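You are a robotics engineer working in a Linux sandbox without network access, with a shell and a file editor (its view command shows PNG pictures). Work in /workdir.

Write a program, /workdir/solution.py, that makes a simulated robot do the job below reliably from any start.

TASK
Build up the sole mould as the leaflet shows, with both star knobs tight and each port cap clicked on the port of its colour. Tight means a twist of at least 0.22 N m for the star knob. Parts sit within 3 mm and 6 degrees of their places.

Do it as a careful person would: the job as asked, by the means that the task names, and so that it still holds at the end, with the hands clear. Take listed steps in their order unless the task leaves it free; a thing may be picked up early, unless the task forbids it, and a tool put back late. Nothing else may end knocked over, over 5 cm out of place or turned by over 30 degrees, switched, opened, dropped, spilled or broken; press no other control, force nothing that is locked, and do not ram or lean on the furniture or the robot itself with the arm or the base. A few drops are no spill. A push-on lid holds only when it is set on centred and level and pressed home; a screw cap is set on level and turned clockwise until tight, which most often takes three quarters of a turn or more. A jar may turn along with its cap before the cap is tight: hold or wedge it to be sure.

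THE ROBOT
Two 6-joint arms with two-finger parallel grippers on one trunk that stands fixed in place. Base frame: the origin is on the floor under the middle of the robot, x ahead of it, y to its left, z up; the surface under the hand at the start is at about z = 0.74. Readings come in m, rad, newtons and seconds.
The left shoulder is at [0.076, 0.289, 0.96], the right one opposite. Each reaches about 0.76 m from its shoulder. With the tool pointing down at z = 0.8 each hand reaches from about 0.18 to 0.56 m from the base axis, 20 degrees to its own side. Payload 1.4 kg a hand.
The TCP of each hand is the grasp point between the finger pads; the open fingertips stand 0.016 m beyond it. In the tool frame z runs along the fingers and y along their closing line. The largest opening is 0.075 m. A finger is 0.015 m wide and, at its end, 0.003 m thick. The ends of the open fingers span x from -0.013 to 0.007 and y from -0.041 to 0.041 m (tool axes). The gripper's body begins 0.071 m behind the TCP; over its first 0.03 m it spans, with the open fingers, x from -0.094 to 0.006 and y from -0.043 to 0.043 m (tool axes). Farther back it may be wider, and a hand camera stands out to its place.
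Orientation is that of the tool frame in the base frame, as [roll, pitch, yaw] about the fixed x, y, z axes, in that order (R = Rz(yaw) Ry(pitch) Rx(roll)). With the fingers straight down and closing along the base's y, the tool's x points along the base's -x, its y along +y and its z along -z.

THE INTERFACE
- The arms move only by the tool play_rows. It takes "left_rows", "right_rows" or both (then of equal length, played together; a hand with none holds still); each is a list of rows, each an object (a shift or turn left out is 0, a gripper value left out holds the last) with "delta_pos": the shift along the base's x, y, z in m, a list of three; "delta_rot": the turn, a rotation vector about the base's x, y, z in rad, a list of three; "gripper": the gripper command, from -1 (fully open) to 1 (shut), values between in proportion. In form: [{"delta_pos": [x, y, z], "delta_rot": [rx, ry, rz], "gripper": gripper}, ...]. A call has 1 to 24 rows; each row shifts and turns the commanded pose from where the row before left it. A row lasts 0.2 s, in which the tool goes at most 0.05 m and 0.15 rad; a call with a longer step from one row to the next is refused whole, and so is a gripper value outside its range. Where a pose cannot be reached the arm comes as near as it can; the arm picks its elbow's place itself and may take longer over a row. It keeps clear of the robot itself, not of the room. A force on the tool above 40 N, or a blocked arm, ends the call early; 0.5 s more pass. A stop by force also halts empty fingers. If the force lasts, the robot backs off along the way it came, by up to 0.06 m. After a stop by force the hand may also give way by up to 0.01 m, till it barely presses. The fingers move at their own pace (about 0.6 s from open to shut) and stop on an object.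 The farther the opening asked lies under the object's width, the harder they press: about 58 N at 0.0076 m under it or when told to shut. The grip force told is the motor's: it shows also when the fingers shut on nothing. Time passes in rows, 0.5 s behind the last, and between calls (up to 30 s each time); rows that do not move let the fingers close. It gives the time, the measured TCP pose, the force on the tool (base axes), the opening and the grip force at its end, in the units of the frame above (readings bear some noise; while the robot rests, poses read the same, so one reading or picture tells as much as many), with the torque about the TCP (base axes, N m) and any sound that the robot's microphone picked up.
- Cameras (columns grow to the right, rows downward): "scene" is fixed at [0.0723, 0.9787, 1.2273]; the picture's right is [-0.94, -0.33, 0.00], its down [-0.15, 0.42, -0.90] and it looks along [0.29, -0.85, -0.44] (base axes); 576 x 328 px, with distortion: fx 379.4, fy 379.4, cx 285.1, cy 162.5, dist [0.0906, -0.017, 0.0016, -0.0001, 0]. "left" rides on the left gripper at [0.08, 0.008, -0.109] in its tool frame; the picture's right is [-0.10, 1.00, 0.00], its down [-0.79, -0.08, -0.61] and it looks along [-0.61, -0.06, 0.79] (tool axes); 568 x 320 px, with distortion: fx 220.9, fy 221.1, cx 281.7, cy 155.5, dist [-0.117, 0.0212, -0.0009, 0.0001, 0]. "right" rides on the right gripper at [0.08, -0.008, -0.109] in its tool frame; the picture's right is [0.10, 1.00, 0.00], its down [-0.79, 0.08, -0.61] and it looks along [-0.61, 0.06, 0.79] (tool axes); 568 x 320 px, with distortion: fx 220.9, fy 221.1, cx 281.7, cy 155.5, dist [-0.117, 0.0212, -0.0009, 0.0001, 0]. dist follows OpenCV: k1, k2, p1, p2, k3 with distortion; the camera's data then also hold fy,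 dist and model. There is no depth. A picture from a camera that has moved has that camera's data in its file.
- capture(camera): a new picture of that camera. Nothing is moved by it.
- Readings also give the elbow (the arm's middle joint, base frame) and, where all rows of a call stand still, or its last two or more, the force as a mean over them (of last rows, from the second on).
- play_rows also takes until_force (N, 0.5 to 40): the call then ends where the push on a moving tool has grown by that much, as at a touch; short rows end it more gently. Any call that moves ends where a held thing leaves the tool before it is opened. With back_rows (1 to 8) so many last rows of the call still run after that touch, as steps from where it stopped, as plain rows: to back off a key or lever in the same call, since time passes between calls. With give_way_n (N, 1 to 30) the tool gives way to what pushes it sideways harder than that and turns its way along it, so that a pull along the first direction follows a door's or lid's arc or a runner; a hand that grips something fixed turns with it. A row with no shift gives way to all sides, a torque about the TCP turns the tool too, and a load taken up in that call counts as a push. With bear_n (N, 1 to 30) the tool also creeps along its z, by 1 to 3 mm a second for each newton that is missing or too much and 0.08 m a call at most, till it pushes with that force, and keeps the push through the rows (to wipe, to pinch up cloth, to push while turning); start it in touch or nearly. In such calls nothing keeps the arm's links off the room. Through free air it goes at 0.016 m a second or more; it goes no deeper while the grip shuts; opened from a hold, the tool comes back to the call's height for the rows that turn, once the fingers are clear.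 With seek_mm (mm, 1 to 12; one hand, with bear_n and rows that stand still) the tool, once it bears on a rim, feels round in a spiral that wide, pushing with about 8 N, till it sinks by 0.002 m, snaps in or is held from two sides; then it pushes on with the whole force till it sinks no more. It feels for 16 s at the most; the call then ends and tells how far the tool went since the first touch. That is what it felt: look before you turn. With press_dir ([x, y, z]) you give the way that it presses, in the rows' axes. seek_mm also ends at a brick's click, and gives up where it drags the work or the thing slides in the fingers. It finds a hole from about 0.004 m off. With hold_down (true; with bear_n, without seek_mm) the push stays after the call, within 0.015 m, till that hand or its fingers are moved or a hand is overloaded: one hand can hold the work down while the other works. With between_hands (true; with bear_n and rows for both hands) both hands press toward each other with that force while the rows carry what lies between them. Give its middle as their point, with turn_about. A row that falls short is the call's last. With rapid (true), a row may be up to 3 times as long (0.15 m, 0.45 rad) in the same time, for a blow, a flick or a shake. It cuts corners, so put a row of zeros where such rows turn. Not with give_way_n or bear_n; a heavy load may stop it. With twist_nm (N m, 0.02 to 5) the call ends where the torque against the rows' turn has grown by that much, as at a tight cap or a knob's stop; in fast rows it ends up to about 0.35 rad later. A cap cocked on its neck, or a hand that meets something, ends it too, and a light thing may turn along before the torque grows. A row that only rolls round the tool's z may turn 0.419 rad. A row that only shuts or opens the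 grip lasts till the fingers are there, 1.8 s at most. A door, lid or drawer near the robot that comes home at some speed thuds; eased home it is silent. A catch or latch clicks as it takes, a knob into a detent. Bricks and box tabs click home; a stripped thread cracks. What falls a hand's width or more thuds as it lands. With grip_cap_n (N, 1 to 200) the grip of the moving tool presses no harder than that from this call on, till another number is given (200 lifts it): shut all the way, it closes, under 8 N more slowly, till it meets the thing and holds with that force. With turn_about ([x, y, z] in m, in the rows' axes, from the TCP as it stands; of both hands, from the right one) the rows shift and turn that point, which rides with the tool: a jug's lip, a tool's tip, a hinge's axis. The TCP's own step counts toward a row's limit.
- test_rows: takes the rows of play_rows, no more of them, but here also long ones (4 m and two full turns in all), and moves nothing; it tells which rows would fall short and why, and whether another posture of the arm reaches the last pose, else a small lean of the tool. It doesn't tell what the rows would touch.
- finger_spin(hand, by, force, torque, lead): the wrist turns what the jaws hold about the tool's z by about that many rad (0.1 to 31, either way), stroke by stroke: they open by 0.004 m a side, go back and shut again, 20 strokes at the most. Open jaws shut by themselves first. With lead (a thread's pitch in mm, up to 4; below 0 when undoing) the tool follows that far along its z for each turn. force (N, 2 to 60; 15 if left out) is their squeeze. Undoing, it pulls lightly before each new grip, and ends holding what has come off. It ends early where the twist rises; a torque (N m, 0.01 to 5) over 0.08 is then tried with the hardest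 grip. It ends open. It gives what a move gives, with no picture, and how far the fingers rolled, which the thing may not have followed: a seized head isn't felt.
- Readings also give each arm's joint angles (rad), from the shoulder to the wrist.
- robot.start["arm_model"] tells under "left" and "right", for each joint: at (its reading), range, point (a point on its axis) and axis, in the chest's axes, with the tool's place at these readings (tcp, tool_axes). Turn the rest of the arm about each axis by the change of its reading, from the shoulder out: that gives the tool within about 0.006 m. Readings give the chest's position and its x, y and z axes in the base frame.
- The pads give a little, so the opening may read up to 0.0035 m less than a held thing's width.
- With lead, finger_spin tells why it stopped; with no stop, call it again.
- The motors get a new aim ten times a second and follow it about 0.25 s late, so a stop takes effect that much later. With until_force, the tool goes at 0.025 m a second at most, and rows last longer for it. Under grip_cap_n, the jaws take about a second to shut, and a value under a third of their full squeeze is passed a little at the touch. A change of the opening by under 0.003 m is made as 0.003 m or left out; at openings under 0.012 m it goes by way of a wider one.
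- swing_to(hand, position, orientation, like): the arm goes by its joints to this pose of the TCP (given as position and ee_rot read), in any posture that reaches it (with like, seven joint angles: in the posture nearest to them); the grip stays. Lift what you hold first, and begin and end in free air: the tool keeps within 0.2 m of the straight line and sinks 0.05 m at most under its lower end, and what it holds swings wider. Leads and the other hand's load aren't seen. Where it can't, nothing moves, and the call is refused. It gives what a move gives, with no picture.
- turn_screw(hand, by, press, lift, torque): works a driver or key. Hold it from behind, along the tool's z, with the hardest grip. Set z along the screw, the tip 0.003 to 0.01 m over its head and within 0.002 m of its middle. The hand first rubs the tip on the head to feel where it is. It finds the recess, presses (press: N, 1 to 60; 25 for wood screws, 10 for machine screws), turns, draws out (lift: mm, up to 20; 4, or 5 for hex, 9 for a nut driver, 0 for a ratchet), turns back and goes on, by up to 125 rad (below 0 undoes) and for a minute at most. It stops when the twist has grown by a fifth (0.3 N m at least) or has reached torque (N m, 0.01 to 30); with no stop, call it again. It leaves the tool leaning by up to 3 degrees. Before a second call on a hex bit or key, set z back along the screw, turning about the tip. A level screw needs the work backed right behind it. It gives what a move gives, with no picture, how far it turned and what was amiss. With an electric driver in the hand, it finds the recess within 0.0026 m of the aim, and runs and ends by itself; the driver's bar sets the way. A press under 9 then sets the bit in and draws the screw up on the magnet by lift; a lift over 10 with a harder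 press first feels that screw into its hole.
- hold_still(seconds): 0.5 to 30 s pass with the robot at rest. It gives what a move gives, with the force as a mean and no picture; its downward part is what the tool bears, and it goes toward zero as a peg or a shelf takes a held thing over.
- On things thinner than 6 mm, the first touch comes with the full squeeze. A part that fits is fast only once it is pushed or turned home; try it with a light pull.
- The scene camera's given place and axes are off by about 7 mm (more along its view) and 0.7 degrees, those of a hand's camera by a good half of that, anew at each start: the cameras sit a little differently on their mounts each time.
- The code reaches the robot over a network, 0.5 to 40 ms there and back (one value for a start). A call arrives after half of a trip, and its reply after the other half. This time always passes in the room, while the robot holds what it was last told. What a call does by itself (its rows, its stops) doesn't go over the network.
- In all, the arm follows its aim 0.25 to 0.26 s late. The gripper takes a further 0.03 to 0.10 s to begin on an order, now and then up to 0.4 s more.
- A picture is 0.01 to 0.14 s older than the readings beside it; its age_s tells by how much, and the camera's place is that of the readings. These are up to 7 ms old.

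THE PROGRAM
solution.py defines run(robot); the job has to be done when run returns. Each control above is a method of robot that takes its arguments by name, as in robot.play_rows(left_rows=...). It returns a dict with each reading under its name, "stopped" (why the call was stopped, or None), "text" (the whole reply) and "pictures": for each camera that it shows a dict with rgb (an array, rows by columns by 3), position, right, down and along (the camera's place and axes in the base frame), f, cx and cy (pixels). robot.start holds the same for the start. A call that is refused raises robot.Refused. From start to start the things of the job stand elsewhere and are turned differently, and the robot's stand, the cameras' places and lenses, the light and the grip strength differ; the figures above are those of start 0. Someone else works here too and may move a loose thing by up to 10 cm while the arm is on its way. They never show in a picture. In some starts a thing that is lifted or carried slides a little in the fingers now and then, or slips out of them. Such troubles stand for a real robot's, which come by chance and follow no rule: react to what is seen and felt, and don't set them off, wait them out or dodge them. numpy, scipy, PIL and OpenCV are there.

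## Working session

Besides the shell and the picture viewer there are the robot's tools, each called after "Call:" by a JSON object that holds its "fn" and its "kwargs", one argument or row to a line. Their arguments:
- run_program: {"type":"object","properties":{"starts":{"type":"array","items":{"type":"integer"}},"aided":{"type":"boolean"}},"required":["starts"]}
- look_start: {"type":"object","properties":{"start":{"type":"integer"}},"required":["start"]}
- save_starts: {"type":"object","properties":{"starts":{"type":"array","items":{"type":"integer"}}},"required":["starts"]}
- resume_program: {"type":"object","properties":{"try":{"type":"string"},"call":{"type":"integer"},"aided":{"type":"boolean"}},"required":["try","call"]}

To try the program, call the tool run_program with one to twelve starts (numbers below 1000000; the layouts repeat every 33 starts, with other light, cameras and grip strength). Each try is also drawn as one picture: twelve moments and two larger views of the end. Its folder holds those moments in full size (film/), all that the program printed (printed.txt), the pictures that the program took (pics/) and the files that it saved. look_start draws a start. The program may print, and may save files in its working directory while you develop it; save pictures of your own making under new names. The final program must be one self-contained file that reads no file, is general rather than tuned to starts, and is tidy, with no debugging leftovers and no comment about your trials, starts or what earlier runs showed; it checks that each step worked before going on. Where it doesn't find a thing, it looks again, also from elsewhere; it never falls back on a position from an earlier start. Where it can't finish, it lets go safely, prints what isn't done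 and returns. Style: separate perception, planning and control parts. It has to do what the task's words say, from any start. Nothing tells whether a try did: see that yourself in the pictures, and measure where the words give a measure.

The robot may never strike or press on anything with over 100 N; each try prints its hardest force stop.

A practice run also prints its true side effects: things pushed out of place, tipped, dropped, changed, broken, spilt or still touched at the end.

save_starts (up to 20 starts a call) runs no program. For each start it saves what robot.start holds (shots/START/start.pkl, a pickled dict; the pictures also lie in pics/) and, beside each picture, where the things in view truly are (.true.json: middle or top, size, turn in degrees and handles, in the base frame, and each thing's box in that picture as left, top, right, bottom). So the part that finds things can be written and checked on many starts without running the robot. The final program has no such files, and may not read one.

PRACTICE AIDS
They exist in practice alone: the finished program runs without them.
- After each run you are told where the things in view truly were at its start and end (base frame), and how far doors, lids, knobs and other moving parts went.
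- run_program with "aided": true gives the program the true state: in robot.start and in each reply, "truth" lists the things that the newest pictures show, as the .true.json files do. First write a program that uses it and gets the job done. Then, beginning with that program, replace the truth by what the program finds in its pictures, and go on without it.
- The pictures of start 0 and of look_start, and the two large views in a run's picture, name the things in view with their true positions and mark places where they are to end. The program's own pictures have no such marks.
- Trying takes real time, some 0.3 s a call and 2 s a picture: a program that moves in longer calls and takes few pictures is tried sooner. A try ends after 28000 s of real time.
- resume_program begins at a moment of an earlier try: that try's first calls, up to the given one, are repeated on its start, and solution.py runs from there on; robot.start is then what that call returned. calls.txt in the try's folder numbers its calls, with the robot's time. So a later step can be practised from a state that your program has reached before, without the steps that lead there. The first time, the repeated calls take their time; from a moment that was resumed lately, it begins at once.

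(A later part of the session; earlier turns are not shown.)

```bash
cd /workdir && cat src/e_scene.py
```

```text
# Ranges of log(red / green), log(blue / green) and log(green), all relative to the table's colour.
PAINTS = {
    'metal': [(-.04, .08), (-.04, .08), (-1., .8)],
    'steel': [(-.04, .2), (-.27, .08), (-1.1, .5)],
    'brass': [(.07, .4), (-1.6, -.42), (-1.2, .5)],
    'slate': [(-.11, -.01), (.05, .17), (-1.3, -.4)],
    'black': [(-.06, .09), (-.06, .09), (-3, -.7)],
    'red': [(.65, 2.5), (-.5, .4), (-3, 0)],
    'blue': [(-2, -.35), (.33, 1.5), (-2, .2)],
    'wood': [(.12, .45), (-.42, -.12), (-1.5, .2)],
    'table': [(-.04, .04), (-.04, .04), (-.3, .3)],
    'paper': [(.02, .09), (-.12, -.025), (-.5, .4)],
}


def likeness(colours, paint):
    """How well colours, taken relative to the table's, match a paint: from 0 to 1."""
    red, green, blue = np.moveaxis(np.log(colours + .02), -1, 0)
    return np.exp(-.5 * sum(((value - np.clip(value, low, high)) / min((high - low) / 4, .1)) ** 2
                            for value, (low, high) in zip((red - green, blue - green, green), PAINTS[paint])))


def slots(colours):
    """How much a top view shows thin dark lines on a lighter ground: from 0 to 1."""
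    grey = colours[..., 1]
    ground = cv2.morphologyEx(grey, cv2.MORPH_CLOSE, np.ones((3, 3)))
    return np.clip(6 * (1 - grey / (ground + .02)) - .4, 0, 1)


def end_evidence(view, kind, T, blockers):
    """How clearly a picture shows the spotted and the plain end of a round part where pose T has them: 1 at best."""
    spotted, plain, radius = kind.ends
    evidence = 0
    for z, other, sign in ((spotted, plain, 1), (plain, spotted, -1)):
        points = apply(T, np.c_[np.vstack([circle(0, 0, 1.2, 4), circle(0, 0, radius, 12)]), np.full(16, z)] * MM)
        away = view.camera[:3, 3] - points[0]
        sharpness = np.sign(z - other) * (T[:3, 2] @ away) / norm(away) ** 2 * radius * MM * view.focal[0]
        if sharpness > 2 and view.shows(points, blockers).mean() > .85:
            colours = np.log(view.sample(view.rgb, view.project(points)[None])[0] + 12.)
            unlike = norm(colours[:4].mean(0) - np.median(colours[4:], 0))
            evidence += sign * np.clip(unlike / .3 - 1, -1, 1) * min(1, (sharpness - 2) / 2.5)
    return evidence


def sheen(view, T, blockers):
    """At places along a lying pin, whether a picture shows it brighter in the middle than at both flanks."""
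    axis = apply(T, np.outer(np.linspace(5, 53, 9), (0, 0, MM)))
    axis = axis[view.shows(axis, blockers)]
    if not len(axis):
        return []
    across = unit(np.cross(T[:3, 2], view.camera[:3, 3] - axis))[:, None] * np.linspace(-6, 6, 13)[:, None] * MM
    grey = view.sample(view.rgb, view.project(axis[:, None] + across))[..., 1]
    return grey[:, 3:-3].max(1) > 1.3 * np.maximum(grey[:, :4].min(1), grey[:, -4:].min(1))


def grid_points(x0, x1, y0, y1, step, z=0.):
    return np.dstack(np.meshgrid(np.arange(x0, x1 + step / 2, step), np.arange(y0, y1 + step / 2, step), z)).reshape(-1, 3)


def outline_template(kind, yaw):
    """Points and weights that match the edge field and the paint of a part lying flat in a top view."""
    T = kind.resting(0, 0, 0, yaw, 0)
    points, tangents = kind.shape.outline(apply(inv(T), (0, 0, 1)))
    edges = np.c_[-doubled((tangents @ T[:3, :3].T)[:, :2]), np.zeros(len(points))] / len(points)
    return apply(T, np.vstack([points, kind.body])), np.vstack([edges, [(0, 0, .2 / len(kind.body))] * len(kind.body)])


def doubt_about(T, point, mm, degrees):
    """A doubt given in the base's axes about a point of a body, as the covariance of the body's twist."""
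    A = adjoint(inv(T) @ shift(*apply(T, point)))
    return A @ spread(np.array(mm), np.array(degrees)) @ A.T


class Relief:
    """The height of some bodies above each place of the table."""
    CORNER, STEP, CELLS = np.array([-.2, -.8]), 2 * MM, (900, 600)

    def __init__(self, bodies):
        self.height = np.full(self.CELLS, TABLE, np.float32)
        for shape, T in bodies:
            for corners in shape.corners:
                points = apply(T, corners)
                cells = np.clip((points[:, :2] - self.CORNER) / self.STEP, 0, np.array(self.CELLS[::-1]) - 1)
                low, high = cells.min(0).astype(int), cells.max(0).astype(int) + 2
                patch = self.height[low[1]:high[1], low[0]:high[0]]
                layer = np.zeros_like(patch)
                cv2.fillConvexPoly(layer, cv2.convexHull(np.int32((cells - low) * 16)), float(points[:, 2].max()), shift=4)
                np.maximum(patch, layer, out=patch)

    def widened(self, margin):
        n = 2 * round(abs(margin) / self.STEP) + 1
        wider = copy.copy(self)
        wider.height = (cv2.dilate if margin > 0 else cv2.erode)(self.height, cv2.getStructuringElement(cv2.MORPH_ELLIPSE, (n, n)))
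        return wider

    def at(self, points):
        x, y = (np.clip((points[..., k] - self.CORNER[k]) / self.STEP + .5, 0, self.CELLS[1 - k] - 1).astype(np.int32)
                for k in (0, 1))
        return self.height[y, x]

    def clearance(self, poses, points):
        """For each pose, the least height of some points of that frame above the relief."""
        points = np.float32(np.c_[points, np.ones(len(points))])
        least = [np.zeros(0)]
        for k in range(0, len(poses), 400):
            placed = (np.float32(poses[k:k + 400, :3]) @ points.T).transpose(0, 2, 1)
            least.append((placed[..., 2] - self.at(placed)).min(1))
        return np.concatenate(least)

    def bears(self, kind, T, margin):
        """Whether a part in that pose lies on the relief, neither in it nor above it, if its place may be off by a margin."""
        corners = apply(T, kind.corners)
        heights = self.at(corners + np.c_[circle(0, 0, margin, 8), np.zeros(8)][:, None])
        gap = corners[:, 2] - heights
        return gap.min() < kind.props[0] + 3 * MM and gap.max(0).min() > (-9 if kind.radius > .02 else -3) * MM

    def levels(self, points):
        """The heights under some points, the most frequent first, without the rare ones."""
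        heights, counts = np.unique(self.at(points), return_counts=True)
        return [float(heights[k]) for k in np.argsort(-counts)[:3] if counts[k] > .04 * len(points)]


class Part:
    """One part of the mould. Its pose is None while it is not known; once seated it follows the base."""

    def __init__(self, kind):
        self.name, self.kind = kind, KINDS[kind]
        self.pose = self.spot = self.seat = self.hand = self.grasp = None

    @property
    def loose(self):
        return self.pose is not None and self.seat is None and not self.hand

    @property
    def missing(self):
        return self.pose is None and self.seat is None and not self.hand

    def lay(self, T):
        self.pose, self.spot = T, apply(T, self.kind.middle)


class Probe:
    """Scores many places of a part at once against one picture, by its edges and its paint."""

    def __init__(self, view, kind, point, surroundings):
        self.view, self.kind, self.blockers = view, kind, view.blockers + surroundings
        reach = np.array(list(itertools.product((-1, 1), repeat=3))) * (kind.radius + .015)
        image, self.corner = view.crop(view.project(point + reach), 2)
        self.paint = np.float32(likeness(image / view.white, kind.paint))

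    def scores(self, T, shifts):
        edges = Edges(self.view, self.kind.shape, T, self.blockers)
        body = apply(T, self.kind.body[::1 + len(self.kind.body) // 14])
        body = body[self.view.shows(body, self.blockers)]
        if not len(body):
            return np.zeros(len(shifts))
        paint = View.sample(self.paint, self.view.project(body + shifts[:, None]) - self.corner).mean(1)
        return (edges.agreement(np.c_[shifts @ T[:3, :3], 0 * shifts], 1.2) - .2 * len(edges.points)) * paint


SLIDE = np.r_[np.full(3, 4 * MM), np.array([2, 8, 2]) * DEG]       # how far a part may slide in the fingers
Find = namedtuple('Find', 'score pose share paint contrast ends')


class Scene:
    """What is known of the table, and how that is read from the hand cameras' pictures."""
    REGION = (.14, .78, -.46, .8)

    def __init__(self, calibration, kinds):
        self.calibration, self.parts = calibration, [Part(kind) for kind in kinds]
        self.leaflet, self.table, self.whites = None, None, {}
        self.hints = {}     # by kind of part: places and yaws at which a closer look may find a missing one

    @property
    def base(self):
        return self.calibration.mark('base')

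    def pose_of(self, part):
        return part.pose if part.seat is None else self.base @ part.seat

    def fixtures(self, but=None):
        marks = [(LANDMARKS[name], self.calibration.mark(name)) for name in self.calibration.marks]
        return marks + [(p.kind.shape, self.pose_of(p)) for p in self.parts if p.seat is not None and p is not but]

    def bodies(self, but=None):
        return self.fixtures(but) + [(p.kind.shape, p.pose) for p in self.parts if p.loose and p is not but]

    def relief(self, but=None):
        return Relief(self.bodies(but) + [(PLATFORM, np.eye(4))] + [(LEAFLET, self.leaflet)] * (self.leaflet is not None))

    def surroundings(self, point, radius, but=None):
        """The solids near a point that may hide something there."""
        pieces = []
        for shape, T in self.bodies(but):
            pieces += [planes @ inv(T) + (0, 0, 0, .3 * MM) for corners, planes in zip(shape.corners, shape.solids.pieces)
                       if (planes @ np.r_[apply(inv(T), point), 1]).max() < radius + .05]
        return Solids(pieces)

    def locate(self, views):
        for view in views:
            self.calibration.locate(view)
            view.white = self.whites.get(view.hand)

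    # ---- the landmarks, and the calibration that they give -----------------------------

    def calibrate(self, views):
        self.locate(views)
        for hand in HANDS:
            self.sight_fingers([v for v in views if v.hand == hand])
        self.calibration.solve(2, robust=False)
        self.locate(views)
        self.find_base(views)
        self.whites = {hand: self.table_colour([v for v in views if v.hand == hand]) for hand in HANDS}
        self.locate(views)
        self.find_boards(views)
        for _ in range(3):
            del self.calibration.sightings[len(HANDS):]
            for view, name in itertools.product(views, LANDMARKS):
                fit = fit_pose([view], LANDMARKS[name], self.calibration.mark(name), spread(2, .5), reaches=(5, 3, 2, 1.5))
                if fit.hits > max(20, .4 * fit.edges):
                    self.calibration.add(view, name, fit)
            self.calibration.solve(3)
            self.locate(views)
        self.calibration.carry_on(0)
        self.find_leaflet(views)
        self.find_table(views)

    def sight_fingers(self, views):
        """The fingers stay put in a hand's pictures, while all else changes."""
        view = copy.copy(views[0])
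        view.rgb = np.sort([v.rgb for v in views], 0)[int(.8 * len(views))]
        shape, doubt = gripper_shape(view.width), self.calibration.doubt_of(view, 'fingers')
        T = search_pose([view], shape, view.tool, doubt, own_gripper=False)
        self.calibration.add(view, 'fingers', fit_pose([view], shape, T, doubt, own_gripper=False))

    @staticmethod
    def table_colour(views):
        colours = []
        for view in views:
            colour, quality = view.look_at(grid_points(.25, .65, -.35, .6, .01, TABLE)[None])
            colour = colour[quality > 0]
            if len(colour):
                colours.append(np.median(colour[colour[:, 1] >= np.percentile(colour[:, 1], 70)], 0))
        return np.median(colours, 0)

    @staticmethod
    def base_fits(view):
        """Good fits of the base that start from a red and a blue spot at the ports' distance."""
        red, green, blue = np.moveaxis(view.rgb.astype(float), 2, 0)
        spots = []
        for mask in ((red > 1.9 * green) & (red > 1.6 * blue) & (red > 60), (blue > 2 * red) & (blue > 1.4 * green) & (blue > 60)):
            _, _, stats, middles = cv2.connectedComponentsWithStats(mask.astype(np.uint8))
            spots.append([m for m, area in zip(middles[1:], stats[1:, 4]) if 15 <= area <= 1500])
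        for pair in itertools.product(*spots):
            a, b = view.on_plane(pair, TABLE + BASE_HEIGHT * MM)
            if abs(norm(b - a) / norm(np.subtract(*PORTS.values()) * MM) - 1) < .15:
                T = flat(*(a + b) / 2, np.arctan2(*(b - a)[1::-1])) @ shift(y=-PORTS['red'][1] * MM)
                T = search_pose([view], LANDMARKS['base'], T, spread(np.array([4, 4, 12]), np.array([3, 3, 1.5])))
                fit = fit_pose([view], LANDMARKS['base'], T, spread(20, 5), reaches=(6, 4, 3, 2, 1.5))
                if fit.hits > max(80, .75 * fit.edges):
                    yield fit

    def find_base(self, views):
        calibration, shape = self.calibration, LANDMARKS['base']
        fits = {view: fit for view in views for fit in self.base_fits(view)}
        if not fits:
            raise Trouble('the mould base is not in sight')
        best = max(fits.values(), key=lambda fit: fit.hits).pose
        calibration.marks['base'] = flat(*best[:2, 3], TABLE + BASE_HEIGHT * MM, yaw_of(best))
        for view, fit in fits.items():
            calibration.add(view, 'base', fit)
        calibration.solve(3, robust=False)
        calibration.solve(2)
        shown = {view: len(Edges(view, shape, self.base, view.blockers).points) for view in views if view not in fits}
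        for view in sorted((v for v in shown if shown[v] >= 40), key=shown.get, reverse=True):
            calibration.locate(view)
            doubt = calibration.doubt_of(view, 'base')
            T = search_pose([view], shape, self.base, doubt) if np.trace(doubt[:3, :3]) > (2 * MM) ** 2 else self.base
            fit = fit_pose([view], shape, T, 4 * doubt + spread(1, .3), reaches=(5, 3, 2, 1.5))
            if fit.hits > max(30, .6 * fit.edges):
                calibration.add(view, 'base', fit)
                calibration.solve(1)
        calibration.solve(3)

    def find_boards(self, views):
        top = TopView(views, self.REGION, TABLE + BOARD_HEIGHT * MM, 4 * MM)
        channels = top.mean(lambda c: likeness(c, 'wood')[..., None] * (c[..., :1] > (0, .75)), 2)
        for name, has_rack in (('parts board', True), ('plates board', False)):
            x, y, _ = LANDMARKS[name].corners[0].max(0)
            points = grid_points(-x - .014, x + .014, -y - .014, y + .014, top.step)
            inside = (abs(points[:, :2]) < (x, y)).all(1)
            weights = np.c_[np.where(inside, 1, -2), 4 * has_rack * inside * (abs(points[:, 0] - RACK_SPRUE[0] * MM) < .015)]
            score, yaw = top.match(channels, lambda a: (apply(turn(2, a), points), weights),
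                                   np.arange(-90, 270 if has_rack else 90, 2) * DEG)
            T = top.peaks(score, yaw, 1, .1)[0][1]
            doubt = doubt_about(T, (0, 0, 0), (8, 8, .01), (.01, .01, 2))
< truncated lines 299-338 >
...d(max(worth, key=worth.get))
            del worth[chosen[-1]]
            for view in worth:
                worth[view] *= min(1, .5 + norm(unit(view.camera[:3, 3] - point) - unit(chosen[-1].camera[:3, 3] - point)))
        return chosen

    @staticmethod
    def judge(views, kind, fit, surroundings):
        """Rates a fit by its edges, by the colour within them and by how that colour ends at them."""
        points, inner, steps = apply(fit.pose, kind.body), [[0]], [[0]]
        for view in views:
            def like(pixels):
                return likeness(view.colours(pixels), kind.paint)

            edges = Edges(view, kind.shape, fit.pose, view.blockers + surroundings)
            inner.append(like(view.project(points[view.shows(points, view.blockers + surroundings)])))
            steps.append(abs(like(edges.pixels + 2 * edges.normals) - like(edges.pixels - 2 * edges.normals)))
        paint, contrast = np.concatenate(inner).mean(), np.concatenate(steps).mean()
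        ends = sum(end_evidence(view, kind, fit.pose, view.blockers + surroundings) for view in views) if kind.ends else 0
        hits = fit.hits
        if kind.paint == 'steel' and abs(fit.pose[2, 2]) < .5:
            hits = (hits + fit.edges * np.concatenate([[0]] + [sheen(v, fit.pose, v.blockers + surroundings) for v in views]).mean()) / 2
        return Find((hits - .4 * fit.edges + 10 * ends) * paint, fit.pose, hits / max(fit.edges, 6 + 8 * len(views)), paint, contrast, ends)

    def settle_fit(self, views, kind, T, surroundings, ground):
        """Fits a part that rests near pose T. On uneven ground it may lean."""
        corners = apply(T, kind.corners)
        level = np.ptp(ground.widened(4 * MM).at(corners)) < MM and abs(corners[:, 2].min() - ground.at(corners[0])) < 2 * MM
        finds = [fit_pose(views, kind.shape, T, doubt_about(T, kind.middle, (3, 3, .4), (.4, .4, 8)), surroundings)]
        if not level:
            lean = min(12., .012 / kind.radius / DEG / 2)
            doubt = doubt_about(T, kind.middle, (2.5, 2.5, 3), (lean, lean, min(5., lean)))
            T = search_pose(views, kind.shape, T, doubt, surroundings, (2.5, 1.5, 1))
            finds.append(fit_pose(views, kind.shape, T, doubt, surroundings, (3, 2, 1.5)))
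        flat_find, *leaning = (self.judge(views, kind, fit, surroundings) for fit in finds)
        return leaning[0] if leaning and leaning[0].score > 1.1 * flat_find.score + 2 else flat_find

    def examine(self, views, part, spot, yaw, ground):
        """The best account of a part lying within a centimetre or so of a spot."""
        kind = part.kind
        levels = ground.levels(spot * (1, 1, 0) + grid_points(-1, 1, -1, 1, .25) * min(kind.radius, .04))
        point = np.r_[spot[:2], levels[0] + kind.middle[2]]
        surroundings = self.surroundings(point, kind.radius, part)
        views = self.best_views(views, kind, point, surroundings)
        probes = [Probe(view, kind, point, surroundings) for view in views[:3]]
        shifts, step, guesses = grid_points(-12, 12, -12, 12, 1.5) * MM, min(18 * DEG, 4 * MM / kind.radius), []
        shifts = shifts[norm(shifts) < 13.5 * MM]
        for level, prop, pitch in itertools.product(levels if views else [], kind.props, kind.rests):
            for a in kind.yaws(pitch, step) if yaw is None else yaw + np.add.outer((0, np.pi), (-step, 0, step)).ravel():
                T = kind.resting(*spot[:2], level + prop, a, pitch)
                score = sum(probe.scores(T, shifts) for probe in probes)
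                T = shift(*shifts[score.argmax()]) @ T
                if ground.bears(kind, T, 6 * MM):
                    guesses.append((score.max(), pitch, T))
        guesses.sort(key=lambda guess: -guess[0])
        guesses = guesses[:2] + [g for g in guesses[2:] if kind.symmetry == 1 or g[1] not in (guesses[0][1], guesses[1][1])][:1]
        finds = [self.settle_fit(views, kind, T, surroundings, ground) for score, _, T in guesses if score > .6 * guesses[0][0] > 0]
        if kind.ends:
            over = shift(*kind.middle) @ turn(1, np.pi) @ shift(*-kind.middle)
            finds += [self.settle_fit(views, kind, find.pose @ over, surroundings, ground) for find in finds[:1]]
        return max(finds, key=lambda find: find.score, default=None)

    @staticmethod
    def spots(top, kind, free):
        """Places, with yaws where they tell, at which a top view looks like a part of this kind."""
        like = top.mean(lambda colours: likeness(colours, kind.paint))[..., 0]
        if kind.slotted or kind.paint not in ('metal', 'steel'):
            marks = top.mean(slots)[..., 0] * like * free if kind.slotted else like * free
            size = .3 * kind.radius / top.step
            response = cv2.GaussianBlur(marks, (0, 0), size) - cv2.GaussianBlur(marks, (0, 0), 4 * size)
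            peaks = top.peaks(response * free, 0 * response, 4 if kind.slotted else 6, .02)
            yield from ((T[:3, 3], None) for score, T in peaks if score > max(.07, .25 * peaks[0][0]))
        if kind.paint in ('metal', 'steel', 'slate'):
            if kind.paint == 'steel':
                channels = top.mean(lambda colours: np.log(colours[..., 1] + .05))
                stripe = grid_points(-.024, .024, -.004, .004, top.step)
                weights = np.cos(stripe[:, 1:2] / .004 * np.pi)
                weights -= weights.mean()
                template, pitch = lambda yaw: (apply(turn(2, yaw), stripe), 6 * weights / len(stripe)), np.pi / 2
            else:
                channels = np.dstack([top.field * top.free[..., None], like])
                template, pitch = functools.partial(outline_template, kind), 0
            score, yaw = top.match(channels, template, kind.yaws(pitch, 2 * top.step / kind.radius))
            yield from ((T[:3, 3], yaw_of(T) if kind.symmetry else None)
                        for score, T in top.peaks(score * free, yaw, 5 if kind.paint == 'steel' else 3, .02) if score > .35)

    def top_views(self, views, region, ground):
        """A fine top view for the small parts and a coarse one for the large, without what is known there."""
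        broad = ground.widened(-18 * MM).widened(18 * MM)
        tops = [TopView(views, region, TABLE + z * MM, step * MM, broad) for z, step in ((17, 2), (29, 3.5))]
        for top in tops:
            top.free = top.seen & self.on_table(top.points, 0)
            on_base = apply(inv(self.base), top.points)[..., :2] / MM
            top.mould = (abs(on_base) < (141, 81)).all(-1)
            for port in PORTS.values():
                top.free &= norm(on_base - port) > 16
            steps = cv2.morphologyEx(ground.at(top.points), cv2.MORPH_GRADIENT, np.ones((7, 7))) > MM
            top.field = top.mean(lambda colours: edge_field(170 * colours, 1.2), 2)
            top.field *= (np.where(steps, .4, 1) * self.on_table(top.points, .012))[..., None]
        return tops

    def on_table(self, points, margin):
        inside = (points[..., :2] @ self.table[:, :2].T + self.table[:, 2]).max(-1) < -margin
        if self.leaflet is not None:
            x, y, _ = np.moveaxis(apply(inv(self.leaflet), points), -1, 0)
            inside &= (x < -margin) | (abs(y) > .225 + margin)
        return inside

    def find_table(self, views):
        top = TopView(views, self.REGION, TABLE, 5 * MM)
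        bare = top.mean(lambda colours: likeness(colours, 'table'))[..., 0] > .5
        bare = cv2.morphologyEx(np.uint8(bare), cv2.MORPH_OPEN, np.ones((5, 5))) > 0
        marks = [apply(T, shape.corners[0]) for shape, T in self.fixtures()]
        self.table = hull(np.vstack([top.points[bare]] + marks)[:, :2])

    def rack_places(self, name):
        places = {'pin': [(*p, 0) for p in RACK_PINS], 'sprue': [(*RACK_SPRUE, RACK_HEIGHT - 8)]}.get(name, [])
        return [self.calibration.mark('parts board') @ shift(*np.array(p) * MM) for p in places]

    def confirm(self, views, part, T, doubt):
        """Fits a part where it is expected."""
        point = apply(T, part.kind.middle)
        surroundings = self.surroundings(point, part.kind.radius, part)
        views = self.best_views(views, part.kind, point, surroundings)
        return self.judge(views, part.kind, fit_pose(views, part.kind.shape, T, doubt, surroundings), surroundings)

    def in_hand(self, views, part, doubt):
        """Fits a part between the fingers, once as it was held and once as it may have slid. Poses are in the tool frame.

        The doubt is about the point of contact. The second find is None unless it is clearly the better one.
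        """
        kind, contact, views = part.kind, part.grasp.held @ part.grasp.contact, [view.from_tool() for view in views]
        A, back = adjoint(part.grasp.contact), inv(part.grasp.contact)
        steady = self.judge(views, kind, fit_pose(views, kind.shape, part.grasp.held, A @ doubt @ A.T), Solids([]))
        slides = np.array([(x * MM, 0, z * MM, 0, pitch * DEG, yaw * DEG) for x, z, pitch, yaw in itertools.product(
            np.arange(-10, 10.1, 1.25), np.arange(-7.5, 10.1, 1.25), (-2, 0, 2), (-2, 0, 2) if kind.symmetry == 1 else (0,))])
        guesses = []
        for pitch in np.arange(-18, 19, 6) * DEG:
            T = contact @ turn(1, pitch) @ back
            edges = [Edges(view, kind.shape, T, view.blockers) for view in views]
            score = sum(e.agreement(slides @ A.T, 1.5) for e in edges) / np.sqrt(sum(len(e.points) for e in edges) + 20)
            score -= (((slides + (0, 0, 0, 0, pitch, 0)) / SLIDE) ** 2).sum(1) / 10
            guesses.append((score.max(), T @ from_twist(A @ slides[score.argmax()])))
        T = max(guesses, key=lambda guess: guess[0])[1]
        slid = self.judge(views, kind, fit_pose(views, kind.shape, T, A @ spread(np.array([.8, .4, .8]), 1.5) @ A.T, reaches=(3, 2, 1.5)), Solids([]))
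        better = slid.share > max(steady.share + (.08 if kind.mass else .2), .55) and slid.paint > .8 * steady.paint
        return steady, slid if better else None

    def on_seat(self, views, part, seat, up_to):
        """Fits a part that stands on its seat or above it; a large one may be cocked. Gives the find and its height over the seat."""
        kind, seat = part.kind, (self.base if len(views) > 1 or views[0].base is None else views[0].base) @ seat
        surroundings = self.surroundings(seat[:3, 3], kind.radius, part)
        guesses = [shift(z=z) @ seat for z in np.arange(0, up_to, 2.5 * MM)]
        for z in np.arange(4 * MM, up_to, 10 * MM) if kind.symmetry == 1 else ():
            doubt = doubt_about(seat, kind.middle, (.7, .7, 3), np.array([1, 1, .1]) * .3 / kind.radius)
            guesses.append(search_pose(views, kind.shape, shift(z=z) @ seat, doubt, surroundings, (3, 2, 1.5)))
        finds = [self.judge(views, kind, fit_pose(views, kind.shape, T, spread(np.array([.4, .4, 1]), .5), surroundings, (2, 1.5)), surroundings)
                 for T in guesses]
        find = max(finds, key=lambda find: find.share - .1 * (find is not finds[0]))
        return find, (apply(find.pose, kind.middle) - apply(seat, kind.middle))[2]

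    def gone(self, views):
        """The loose parts whose places these pictures show bare."""
        for part in self.parts:
            if part.loose:
                points, likes = apply(part.pose, part.kind.body), []
                for view in views:
                    if norm(view.camera[:3, 3] - points[0]) < .3 and view.shows(points, view.blockers).all():
                        if view.shows(points, self.surroundings(points.mean(0), .05, part)).mean() > .7:
                            likes.append(likeness(view.colours(view.project(points)), part.kind.paint).mean())
                if likes and max(likes) < .1:
                    yield part

    def taken(self, kind, T, but=None):
        """Whether something else is known to be there."""
        points = apply(T, kind.body)
        others = [(p.kind, self.pose_of(p)) for p in self.parts if p is not but and not p.hand and self.pose_of(p) is not None]
        return any((other.shape.solids.placed(U).distance(points) < 0).mean() > .25
                   or (kind.shape.solids.placed(T).distance(apply(U, other.body)) < 0).mean() > .25 for other, U in others)

    def search(self, views, region=REGION, wanted=None):
        """Looks in some pictures for all parts whose place is not known, for the large ones first."""
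        ground = Relief(self.fixtures())
        tops = self.top_views(views, region, ground)
        self.debug = []
        for name, kind in sorted(KINDS.items(), key=lambda item: -np.ptp(item[1].corners[:, :2])):
            missing = sorted((p for p in self.parts if p.name == name and p.missing), key=lambda p: p is wanted)
            if not missing:
                continue
            part, top, tried = missing[-1], tops[int(kind.radius > .05)], []
            self.cover(tops)
            self.assign(missing, [self.confirm(views, part, T, doubt_about(T, (0, 0, 0), (1.5, 1.5, .4), (1.5, 1.5, 1)))
                                  for T in self.rack_places(name)])
            for area in (~top.mould, top.mould):
                for spot, yaw in self.spots(top, kind, top.free & area) if missing or part is wanted else []:
                    good = [f for _, f in tried if f and kind.accepts(f, .1) and not self.taken(kind, f.pose)]
                    if yaw is not None and len(good) >= len(missing):
                        break
                    if not any(norm((apply(f.pose, kind.middle) - spot)[:2]) < .012 for f in good):
                        tried.append((spot, self.examine(views, part, spot, yaw, ground)))
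                self.assign(missing, [find for _, find in tried])
            tried.sort(key=lambda t: -t[1].share * t[1].paint if t[1] else -.15)
            self.hints[name] = [(apply(f.pose, kind.middle), yaw_of(f.pose)) if f and f.paint > .3 else (spot, None) for spot, f in tried
                                if (missing or f and kind.accepts(f, -.1)) and not (f and self.taken(kind, f.pose))][:5]

    def cover(self, tops):
        """Takes the places of the known parts out of the search."""
        for part, top in itertools.product(self.parts, tops):
            if part.loose:
                middle = apply(part.pose, part.kind.middle)
                near = top.free & (norm(top.points - middle) < part.kind.radius + .02)
                top.free[near] = part.kind.shape.solids.placed(part.pose).distance(top.points[near] * (1, 1, 0) + middle * (0, 0, 1)) > 2 * MM

    def assign(self, missing, finds):
        """Gives the best finds to the missing parts of a kind, and takes those off the list."""
        self.debug += [(missing[0].name, f) for f in finds if f and missing]
        for find in sorted(filter(None, finds), key=lambda find: -find.share * min(find.paint, .7) * (1 + find.contrast)):
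            if missing and missing[0].kind.accepts(find) and not self.taken(missing[0].kind, find.pose):
                missing.pop().lay(find.pose)
```

```bash
cd /workdir && sed -n 296,342p src/e_scene.py; cat src/f_planning.py
```

```text
                                   np.arange(-90, 270 if has_rack else 90, 2) * DEG)
            T = top.peaks(score, yaw, 1, .1)[0][1]
            doubt = doubt_about(T, (0, 0, 0), (8, 8, .01), (.01, .01, 2))
            T = search_pose(views, LANDMARKS[name], T, doubt, blurs=(3, 2))
            T = fit_pose(views, LANDMARKS[name], T, doubt, reaches=(5, 4, 3, 2)).pose
            self.calibration.marks[name] = flat(*T[:2, 3], top.corner[2], yaw_of(T))
            channels[(abs(apply(inv(T), top.points)[..., :2]) < (x + .02, y + .02)).all(-1)] = 0

    def find_leaflet(self, views):
        top = TopView(views, (.4, .85, *self.REGION[2:]), TABLE, 4 * MM)
        points = grid_points(-.03, .03, -.24, .24, top.step)
        weights = np.where((points[:, :1] > 0) & (abs(points[:, 1:2]) < .21), 1., -1.)
        score, yaw = top.match(top.mean(lambda c: likeness(c, 'paper')), lambda a: (apply(turn(2, a), points), weights),
                               np.arange(-40, 41) * DEG)
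        score, T = top.peaks(score, yaw, 1, .1)[0]
        self.leaflet = T if score > .15 * (weights > 0).sum() else None

    def follow(self, view, held=Solids([])):
        """Keeps the calibration up to date with a new picture. Gives the base's pose as that picture shows it."""
        self.locate([view])
        calibration, seen = self.calibration, None
        calibration.carry_on(.004)
        hiding = sum((p.kind.shape.solids.placed(self.pose_of(p), 1.5 * MM) for p in self.parts
                      if not p.hand and self.pose_of(p) is not None), held)
        for name, shape in LANDMARKS.items():
            T, doubt = calibration.mark(name), calibration.doubt_of(view, name)
            fit = fit_pose([view], shape, T, 4 * doubt, hiding, (5, 3, 2, 1.5))
            if fit.hits > max(20, .45 * fit.edges):
                calibration.add(view, name, fit)
                seen = inv(view.camera) @ fit.pose if name == 'base' else seen
        calibration.solve()
        self.locate([view])
        return None if seen is None else view.camera @ seen

    # ---- the loose parts -----------------------------------------------------------------

    def best_views(self, views, kind, point, surroundings, count=5):
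        """A few near views that show a place, from as different sides as there are."""
        probes = point + np.vstack([np.eye(3), -np.eye(3)[:2]]) * .7 * kind.radius * (1, 1, .3)
        worth = {v: v.shows(probes, v.blockers + surroundings).mean() ** 2 / norm(v.camera[:3, 3] - point) ** 2 for v in views}
        chosen = []
        while len(chosen) < count and worth and max(worth.values()) > 0:
            chosen.append(max(worth, key=worth.get))
            del worth[chosen[-1]]
            for view in worth:
                worth[view] *= min(1, .5 + norm(unit(view.camera[:3, 3] - point) - unit(chosen[-1].camera[:3, 3] - point)))
        return chosen


# ======================================================================================
# Planning
# ======================================================================================

HOVER = 40 * MM
CLEARANCE = 14 * MM
GAP = 18 * MM                   # by so much the fingers open wider than a part
CLUTTER = TABLE + 38 * MM       # a part that has not been found may reach this high
STROKE_STEP = .135
STROKE_ROWS = 24
FIRST_TURN = 70 * DEG           # a knob is turned at least this far before it is first let go
SLACKS = np.array([0, 2, 4, 8]) * MM
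TOUCHES = np.array([(0, 0, 3), (0, 0, 8), (0, 0, 11), (0, 0, 13), (3, 0, 13)]) * MM


class Grasp(namedtuple('Grasp', 'tool touch width opening')):
    """The tool's pose in a part's frame, where in the tool frame the fingers touch, and their gap on and off the part."""

    @property
    def contact(self):
        return self.tool @ shift(*self.touch)

    @property
    def held(self):
        return inv(self.tool)

    @property
    def cost(self):
        return (self.touch[2] / (16 * MM)) ** 2 + abs(self.touch[0]) / (6 * MM)


def closing_skin(width, opening):
    """The opened gripper, and the room that its fingertips sweep as they close on a part of that width."""
    tips = [skin[skin[:, 2] > 0] for skin in (gripper_skin(width), gripper_skin((width + opening) / 2))]
    return np.vstack([gripper_skin(opening), *tips])


@functools.cache
def grasps_for(kind, gap):
    """The ways to hold a part: each grip, from each direction round the closing line, more or less deep."""
    tumbles, grasps = len(kind.rests) > 1, []
    for grip, width in kind.grips:
        endwise = abs(grip[2, 1]) > .5
        angles = np.arange(-165, 181, 15) if endwise else np.arange(-172.5, 181, 7.5) if tumbles else np.arange(-45, 46, 7.5)
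        if endwise and not kind.symmetry:
            angles = (-90, -30, 0, 30, 90)
        opening = min(OPEN, width + gap)
        skins = np.vstack([gripper_skin(opening), gripper_skin(width + 8 * MM)])
        for side, angle, touch in itertools.product((0, np.pi) if kind.symmetry or endwise else (0,), angles, TOUCHES):
            tool = grip @ turn(2, side) @ tool_pose((0, 0, 0), 0, angle * DEG) @ shift(*-touch)
            if kind.shape.solids.distance(apply(tool, skins)).min() > 1.5 * MM:
                grasps.append(Grasp(tool, touch, width, opening))
    return grasps


def spins_of(kind):
    """Turns about its z axis that leave a part as it was."""
    count = kind.symmetry or 24
    return np.array([turn(2, 2 * np.pi * k / count) for k in range(count)])


def levelled(kind, T):
    """The same pose of a round part, with its y axis level."""
    return T if kind.symmetry or lean_of(T) < 3 * DEG else T @ turn(2, np.arctan2(T[2, 1], T[2, 0]))


class Planner:
    """Rates tool poses and finds ways for the arms, against the scene as it stands. In a tight place it keeps less distance."""

    def __init__(self, scene, but=None, tight=False):
        self.scene, self.calibration = scene, scene.calibration
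        self.relief, self.gap = scene.relief(but), 6 * MM if tight else GAP
        self.near, self.wide, self.safe = (self.relief.widened(margin * MM) for margin in (-2 if tight else 2, 12, 12))
        self.safe.height = np.maximum(self.safe.height, CLUTTER)

    def costs(self, hand, tools, skin, steep=58 * DEG, hover=HOVER):
        """What it costs to come down to each of a stack of tool poses; infinite where that cannot be."""
        linkage, flat_tools = self.calibration.linkages[hand], tools.reshape(-1, 4, 4)
        tilt = np.arccos(np.clip(-flat_tools[:, 2, 2], -1, 1))
        roll = abs(flat_tools[:, 2, 1])
        cost = np.where((tilt < steep) & (roll < .4), (tilt / (35 * DEG)) ** 2 + 2 * roll, np.inf)
        for lift in (0, hover):
            ok = np.isfinite(cost)
            cost[ok] += linkage.strain(self.calibration.angles(hand, shift(z=lift) @ flat_tools[ok])) / 2
        for relief, points, least, ease in ((self.near, skin[skin[:, 2] > -12 * MM], 1.2 * MM, 1.5 * MM),
                                            (self.near, skin[skin[:, 2] <= -12 * MM], 3 * MM, 5 * MM)):
            ok = np.isfinite(cost)
            room = relief.clearance(flat_tools[ok], points) - least
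            cost[ok] += np.where(room > 0, np.maximum(1 - room / ease, 0) ** 2, np.inf)
        return cost.reshape(tools.shape[:-2])

    def raised(self, hand, q, lift):
        """A posture with the tool that much higher, drawn in and tilted where the arm needs it."""
        linkage = self.calibration.linkages[hand]
        T, inward = linkage.frames(q)[-1], -np.array([np.cos(q[0]), np.sin(q[0]), 0])
        for pull in np.arange(0, .15, .005):
            higher = linkage.angles(shift(*inward * pull) @ shift(z=lift) @ T)
            if higher[2] > min(q[2], linkage.LOW[2]) - 1e-6:
                return np.clip(higher, np.minimum(linkage.LOW, q), np.maximum(linkage.HIGH, q))
        return q

    def room(self, hand, postures, points):
        tools = np.array([self.calibration.true_frames(hand, q, 0)[-1] for q in postures])
        return self.safe.clearance(tools, points).min()

    def way(self, hand, start, goal, points):
        """Postures that lead up from one posture, then over everything to another; points ride on the tool."""
        lifts = [next((h for h in np.arange(0, .16, .01) if self.room(hand, [self.raised(hand, q, h)], points) > CLEARANCE), .1)
                 for q in (start, goal)]
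        most, best = 0, None
        for more, detour in itertools.product(np.arange(0, .15, .02), (False, True)):
            up, down = ([self.raised(hand, q, h) for h in np.linspace(0, lift + more, 1 + int(np.ceil((lift + more) / .03)))]
                        for q, lift in zip((start, goal), lifts))
            middle = [np.r_[q[0], .25, 1.5, 1.2, q[4:]] for q in (up[-1], down[-1])] * detour
            across = [up[-1], *middle, down[-1]]
            room = self.room(hand, np.vstack([np.linspace(a, b, 3 + int(norm(b - a) / .06)) for a, b in zip(across, across[1:])]), points)
            if room > most:
                most, best = room, (up[1:], middle + down[::-1])
            if room > CLEARANCE:
                break
        if best is None:
            raise Trouble(f'no clear way for the {hand} arm')
        return best

    def poke(self, point, opening):
        """The hand and the tool pose with which to set the fingertips on a point."""
        tips = [(tilt, (FINGER[0, 2 if tilt > 0 else 1] if tilt else FINGER[0, 1:3].mean(), 0, FINGER[0, 0])) for tilt in range(-10, 41, 10)]
        tools = np.array([tool_pose(point, yaw * DEG, tilt * DEG) @ shift(*-np.array(tip) * MM) for yaw in range(0, 360, 15) for tilt, tip in tips])
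        costs = {hand: self.costs(hand, shift(z=6 * MM) @ tools, gripper_skin(opening), hover=25 * MM) for hand in HANDS}
        hand = min(HANDS, key=lambda hand: costs[hand].min())
        if not np.isfinite(costs[hand].min()):
            raise Trouble('no room for the fingertips')
        return hand, tools[costs[hand].argmin()]

    def stroke(self, kind, seat):
        """The hand and its tool poses, in the seat's frame, for the longest clockwise turn that it can give a knob."""
        (grip, width), best = kind.grips[0], (-np.inf, None, None)
        for hand, tilt in itertools.product(HANDS, np.arange(-10, 41, 10) * DEG):
            tools = np.array([tool_pose((0, 0, grip[2, 3]), yaw, tilt) @ shift(z=-5 * MM) for yaw in np.arange(0, -4 * np.pi, -STROKE_STEP)])
            easy = self.costs(hand, seat @ tools, closing_skin(width, width + GAP), hover=15 * MM) < .35 + (tilt / (35 * DEG)) ** 2
            ends = np.flatnonzero(np.diff(np.r_[0, easy, 0])).reshape(-1, 2)
            for first, last in ends:
                if (last - first) * STROKE_STEP - 3 * abs(tilt) > best[0] and last - first > 3:
                    best = (last - first) * STROKE_STEP - 3 * abs(tilt), hand, tools[max(first, (first + last - STROKE_ROWS) // 2):last][:STROKE_ROWS + 1]
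        if best[1] is None:
            raise Trouble('no room to turn the knob')
        return best[1:]

    def viewpoints(self, point, distance):
        """Tool poses from which a hand's camera sees a point at about that distance, with their costs."""
        found = []
        for hand, farther in itertools.product(HANDS, (0, .015, .03, .05)):
            camera = self.calibration.mount(hand)
            aims = [shift(*-apply(camera, unit(np.array([x, -.22, 1])) * (distance + farther))) for x in (-.4, 0, .4)]
            tools = np.array([tool_pose(point, yaw * DEG, tilt * DEG) @ aim for aim in aims
                              for yaw in range(0, 360, 15) for tilt in range(-30, 31, 10)])
            tools = tools[np.isfinite(self.calibration.linkages[hand].strain(self.calibration.angles(hand, tools)))]
            tools = tools[self.safe.clearance(tools, gripper_skin(OPEN)) > CLEARANCE + MM]
            cost = self.costs(hand, tools, gripper_skin(OPEN), hover=0) + farther / .025
            found += [(c, hand, T, unit((T @ camera)[:3, 3] - point)) for c, T in zip(cost, tools) if np.isfinite(c)]
        return found


class Route:
    """How a part gets to its seat: at once, or by way of free spots where it is set down and taken anew."""

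    def __init__(self, planner, part, seat):
        self.planner, self.part, self.kind, self.seat = planner, part, part.kind, seat
        self.regrasp = 6. if part.name == 'pin' else 3.
        self.grasps = grasps_for(self.kind, planner.gap)
        self.stations, self.onward = [], None

    def rate(self, hand, poses, grasps, slacks=(0,)):
        """Costs by pose of the part and by grasp; poses is a stack for all grasps, or one for each.

        At a price, the tool may stay higher by one of the slacks.
        """
        tools = poses.reshape(len(poses), -1, 4, 4) @ np.array([g.tool for g in grasps])
        cost, widths = np.empty(tools.shape[:2]), np.array([g.width for g in grasps])
        for width, opening in {(g.width, g.opening) for g in grasps}:
            cost[:, widths == width] = np.min([self.planner.costs(hand, shift(z=slack) @ tools[:, widths == width], closing_skin(width, opening))
                                               + slack / (2 * MM) for slack in slacks], 0)
        return cost

    def free_spots(self, T):
        """Level places, not too close together, that have room for the part in the attitude of pose T."""
        planner, radius = self.planner, self.kind.radius
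        outline = hull(apply(T, self.kind.corners)[:, :2])
        foot = grid_points(-radius, radius, -radius, radius, min(radius / 3, .012))
        foot = foot[(foot[:, :2] @ outline[:, :2].T + outline[:, 2]).max(1) < 4 * MM]
        points, under = self.places, self.places[:, None] + foot
        free = (planner.wide.at(under).max(1) < points[:, 2] + MM) & (self.sunk.at(under).min(1) > points[:, 2] - MM)
        points, spots = points[free], []
        points = points[planner.scene.on_table(points[:, None] + foot, .02).all(1)]
        while len(points) and len(spots) < 8:
            spots.append(points[0])
            points = points[norm(points - points[0]) > .06]
        return spots

    def list_places(self):
        """Points on the table and the boards; the uncrowded ones between the arms come first."""
        relief = self.planner.relief
        points = grid_points(.24, .56, -.3, .6, .01)
        points[:, 2] = relief.at(points)
        points = points[points[:, 2] < TABLE + (BOARD_HEIGHT + 1) * MM]
        crowding = (relief.at(points[:, None] + grid_points(-.05, .05, -.05, .05, .01)) - points[:, 2:]).clip(0, .03).mean(1)
        self.places = points[np.argsort(norm(points[:, :2] - (.35, 0)) + 30 * crowding)]
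        self.sunk = relief.widened(-6 * MM)

    def leaning(self, poses, grasps):
        """By pose and grasp, how a part is let go to come to rest in that pose; it may lean to spare the hand a steep tilt."""
        contacts = np.array([g.contact for g in grasps])
        placed = poses[:, None] @ contacts
        tilt = np.arctan2(-placed[..., 2, 0], -placed[..., 2, 2])
        lean = np.sign(tilt) * np.clip(abs(tilt) - 30 * DEG, 0, self.kind.leeway)
        turns = np.tile(np.eye(4), (*lean.shape, 1, 1))
        turns[..., :3, :3] = Rotation.from_rotvec(lean.reshape(-1, 1) * (0, 1, 0)).as_matrix().reshape(*lean.shape, 3, 3)
        leant = placed @ turns @ np.linalg.inv(contacts)
        leant[..., 2, 3] = -(leant[..., 2, :3] @ self.kind.corners.T).min(-1)
        return leant

    def put_costs(self, hand, grasps, slacks=(0,)):
        """For each station and grasp, the cost and the pose of setting the part down there."""
        costs, poses = [], []
        for variants, spots in self.stations:
            options = self.leaning(variants, grasps)
            askew = np.arccos(np.clip((options[..., 2, :3] * variants[:, None, 2, :3]).sum(-1), -1, 1))
            for spot in spots:
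                cost = self.rate(hand, shift(*spot) @ options, grasps, slacks) + 3 * askew
                costs.append(cost.min(0))
                poses.append(shift(*spot) @ options[cost.argmin(0), np.arange(len(grasps))])
        return np.array(costs), np.array(poses)

    def add_stations(self, pitch):
        """Adds free spots at which the part can rest at that pitch."""
        for yaw in self.kind.yaws(pitch, 30 * DEG if pitch or self.kind.symmetry == 1 else np.pi):
            T = self.kind.resting(0, 0, 0, yaw, pitch)
            self.stations.append((T @ spins_of(self.kind), self.free_spots(T)[:4 if pitch else 8]))

    def plan_stations(self, pitch):
        """Adds stations, and finds what it costs to go on from each."""
        self.list_places()
        self.add_stations(pitch)
        poses = [shift(*spot) @ variants for variants, spots in self.stations for spot in spots]
        if not poses:
            raise Trouble('no free spot on the table')
        take = {h: np.array([self.rate(h, T, self.grasps).min(0) for T in poses]) + [g.cost for g in self.grasps] for h in HANDS}
        put = {h: self.put_costs(h, self.grasps)[0] for h in HANDS}
        for _ in range(3):
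            self.onward = self.regrasp + np.min([(take[h] + self.holding[h]).min(1) for h in HANDS], 0)
            self.holding = {h: np.minimum(self.holding[h], (put[h] + self.onward[:, None]).min(0)) for h in HANDS}

    def seat_costs(self, hand, grasps, slacks=(0,)):
        """Costs by spin and grasp. A push along the fingers is the surest."""
        slant = np.array([np.arccos(np.clip(-g.tool[2, 2], -1, 1)) for g in grasps])
        turns = (0, -FIRST_TURN / 2, -FIRST_TURN) if self.part.name == 'knob' else (0,)
        costs = [self.rate(hand, self.seat @ turn(2, angle) @ spins_of(self.kind), grasps, slacks) for angle in turns]
        return np.mean(costs, 0) + (slant / (30 * DEG)) ** 2

    def pick(self):
        """The cost of the best route, and the hand, the part's pose and the grasp that it begins with."""
        poses = levelled(self.kind, self.part.pose) @ spins_of(self.kind)
        first = {h: self.rate(h, poses, self.grasps) + [g.cost for g in self.grasps] for h in HANDS}
        self.holding = {h: self.seat_costs(h, self.grasps).min(0) for h in HANDS}
        for stops, pitch in enumerate((0, np.pi / 2) if lean_of(self.part.pose) > 45 * DEG else (0,), 1):
            if min((first[h] + self.holding[h]).min() for h in HANDS) > stops * (self.regrasp + 1.5):
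                self.plan_stations(pitch)
        hand = min(HANDS, key=lambda h: (first[h] + self.holding[h]).min())
        total = first[hand] + self.holding[hand]
        spin, index = np.unravel_index(total.argmin(), total.shape)
        return total.min(), hand, poses[spin], self.grasps[index]

    def aside(self, hand, grasp):
        """The easiest pose in which to set a held part down on a free spot."""
        self.list_places()
        for pitch in self.kind.rests[::-1] if self.part.name == 'pin' else self.kind.rests:
            self.add_stations(pitch)
            cost, poses = self.put_costs(hand, [grasp], SLACKS)
            if cost.min(initial=np.inf) < 6:
                break
        if not np.isfinite(cost.min(initial=np.inf)):
            raise Trouble(f'no place to put the {self.part.name}')
        return poses[cost.argmin(), 0]

    def put(self, hand, grasp):
        """Where a held part goes next: whether that is its seat, and its pose there."""
        seat = self.seat_costs(hand, [grasp], SLACKS)[:, 0]
        if not self.stations and not np.isfinite(seat.min()):
            self.plan_stations(0)
        if self.stations:
            cost, poses = self.put_costs(hand, [grasp], SLACKS)
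            total = cost[:, 0] + np.minimum(self.onward, 50)
            if total.min() < seat.min():
                return False, poses[total.argmin(), 0]
        if not np.isfinite(seat.min()):
            raise Trouble(f'no place to put the {self.part.name}')
        return True, self.seat @ spins_of(self.kind)[seat.argmin()]
```

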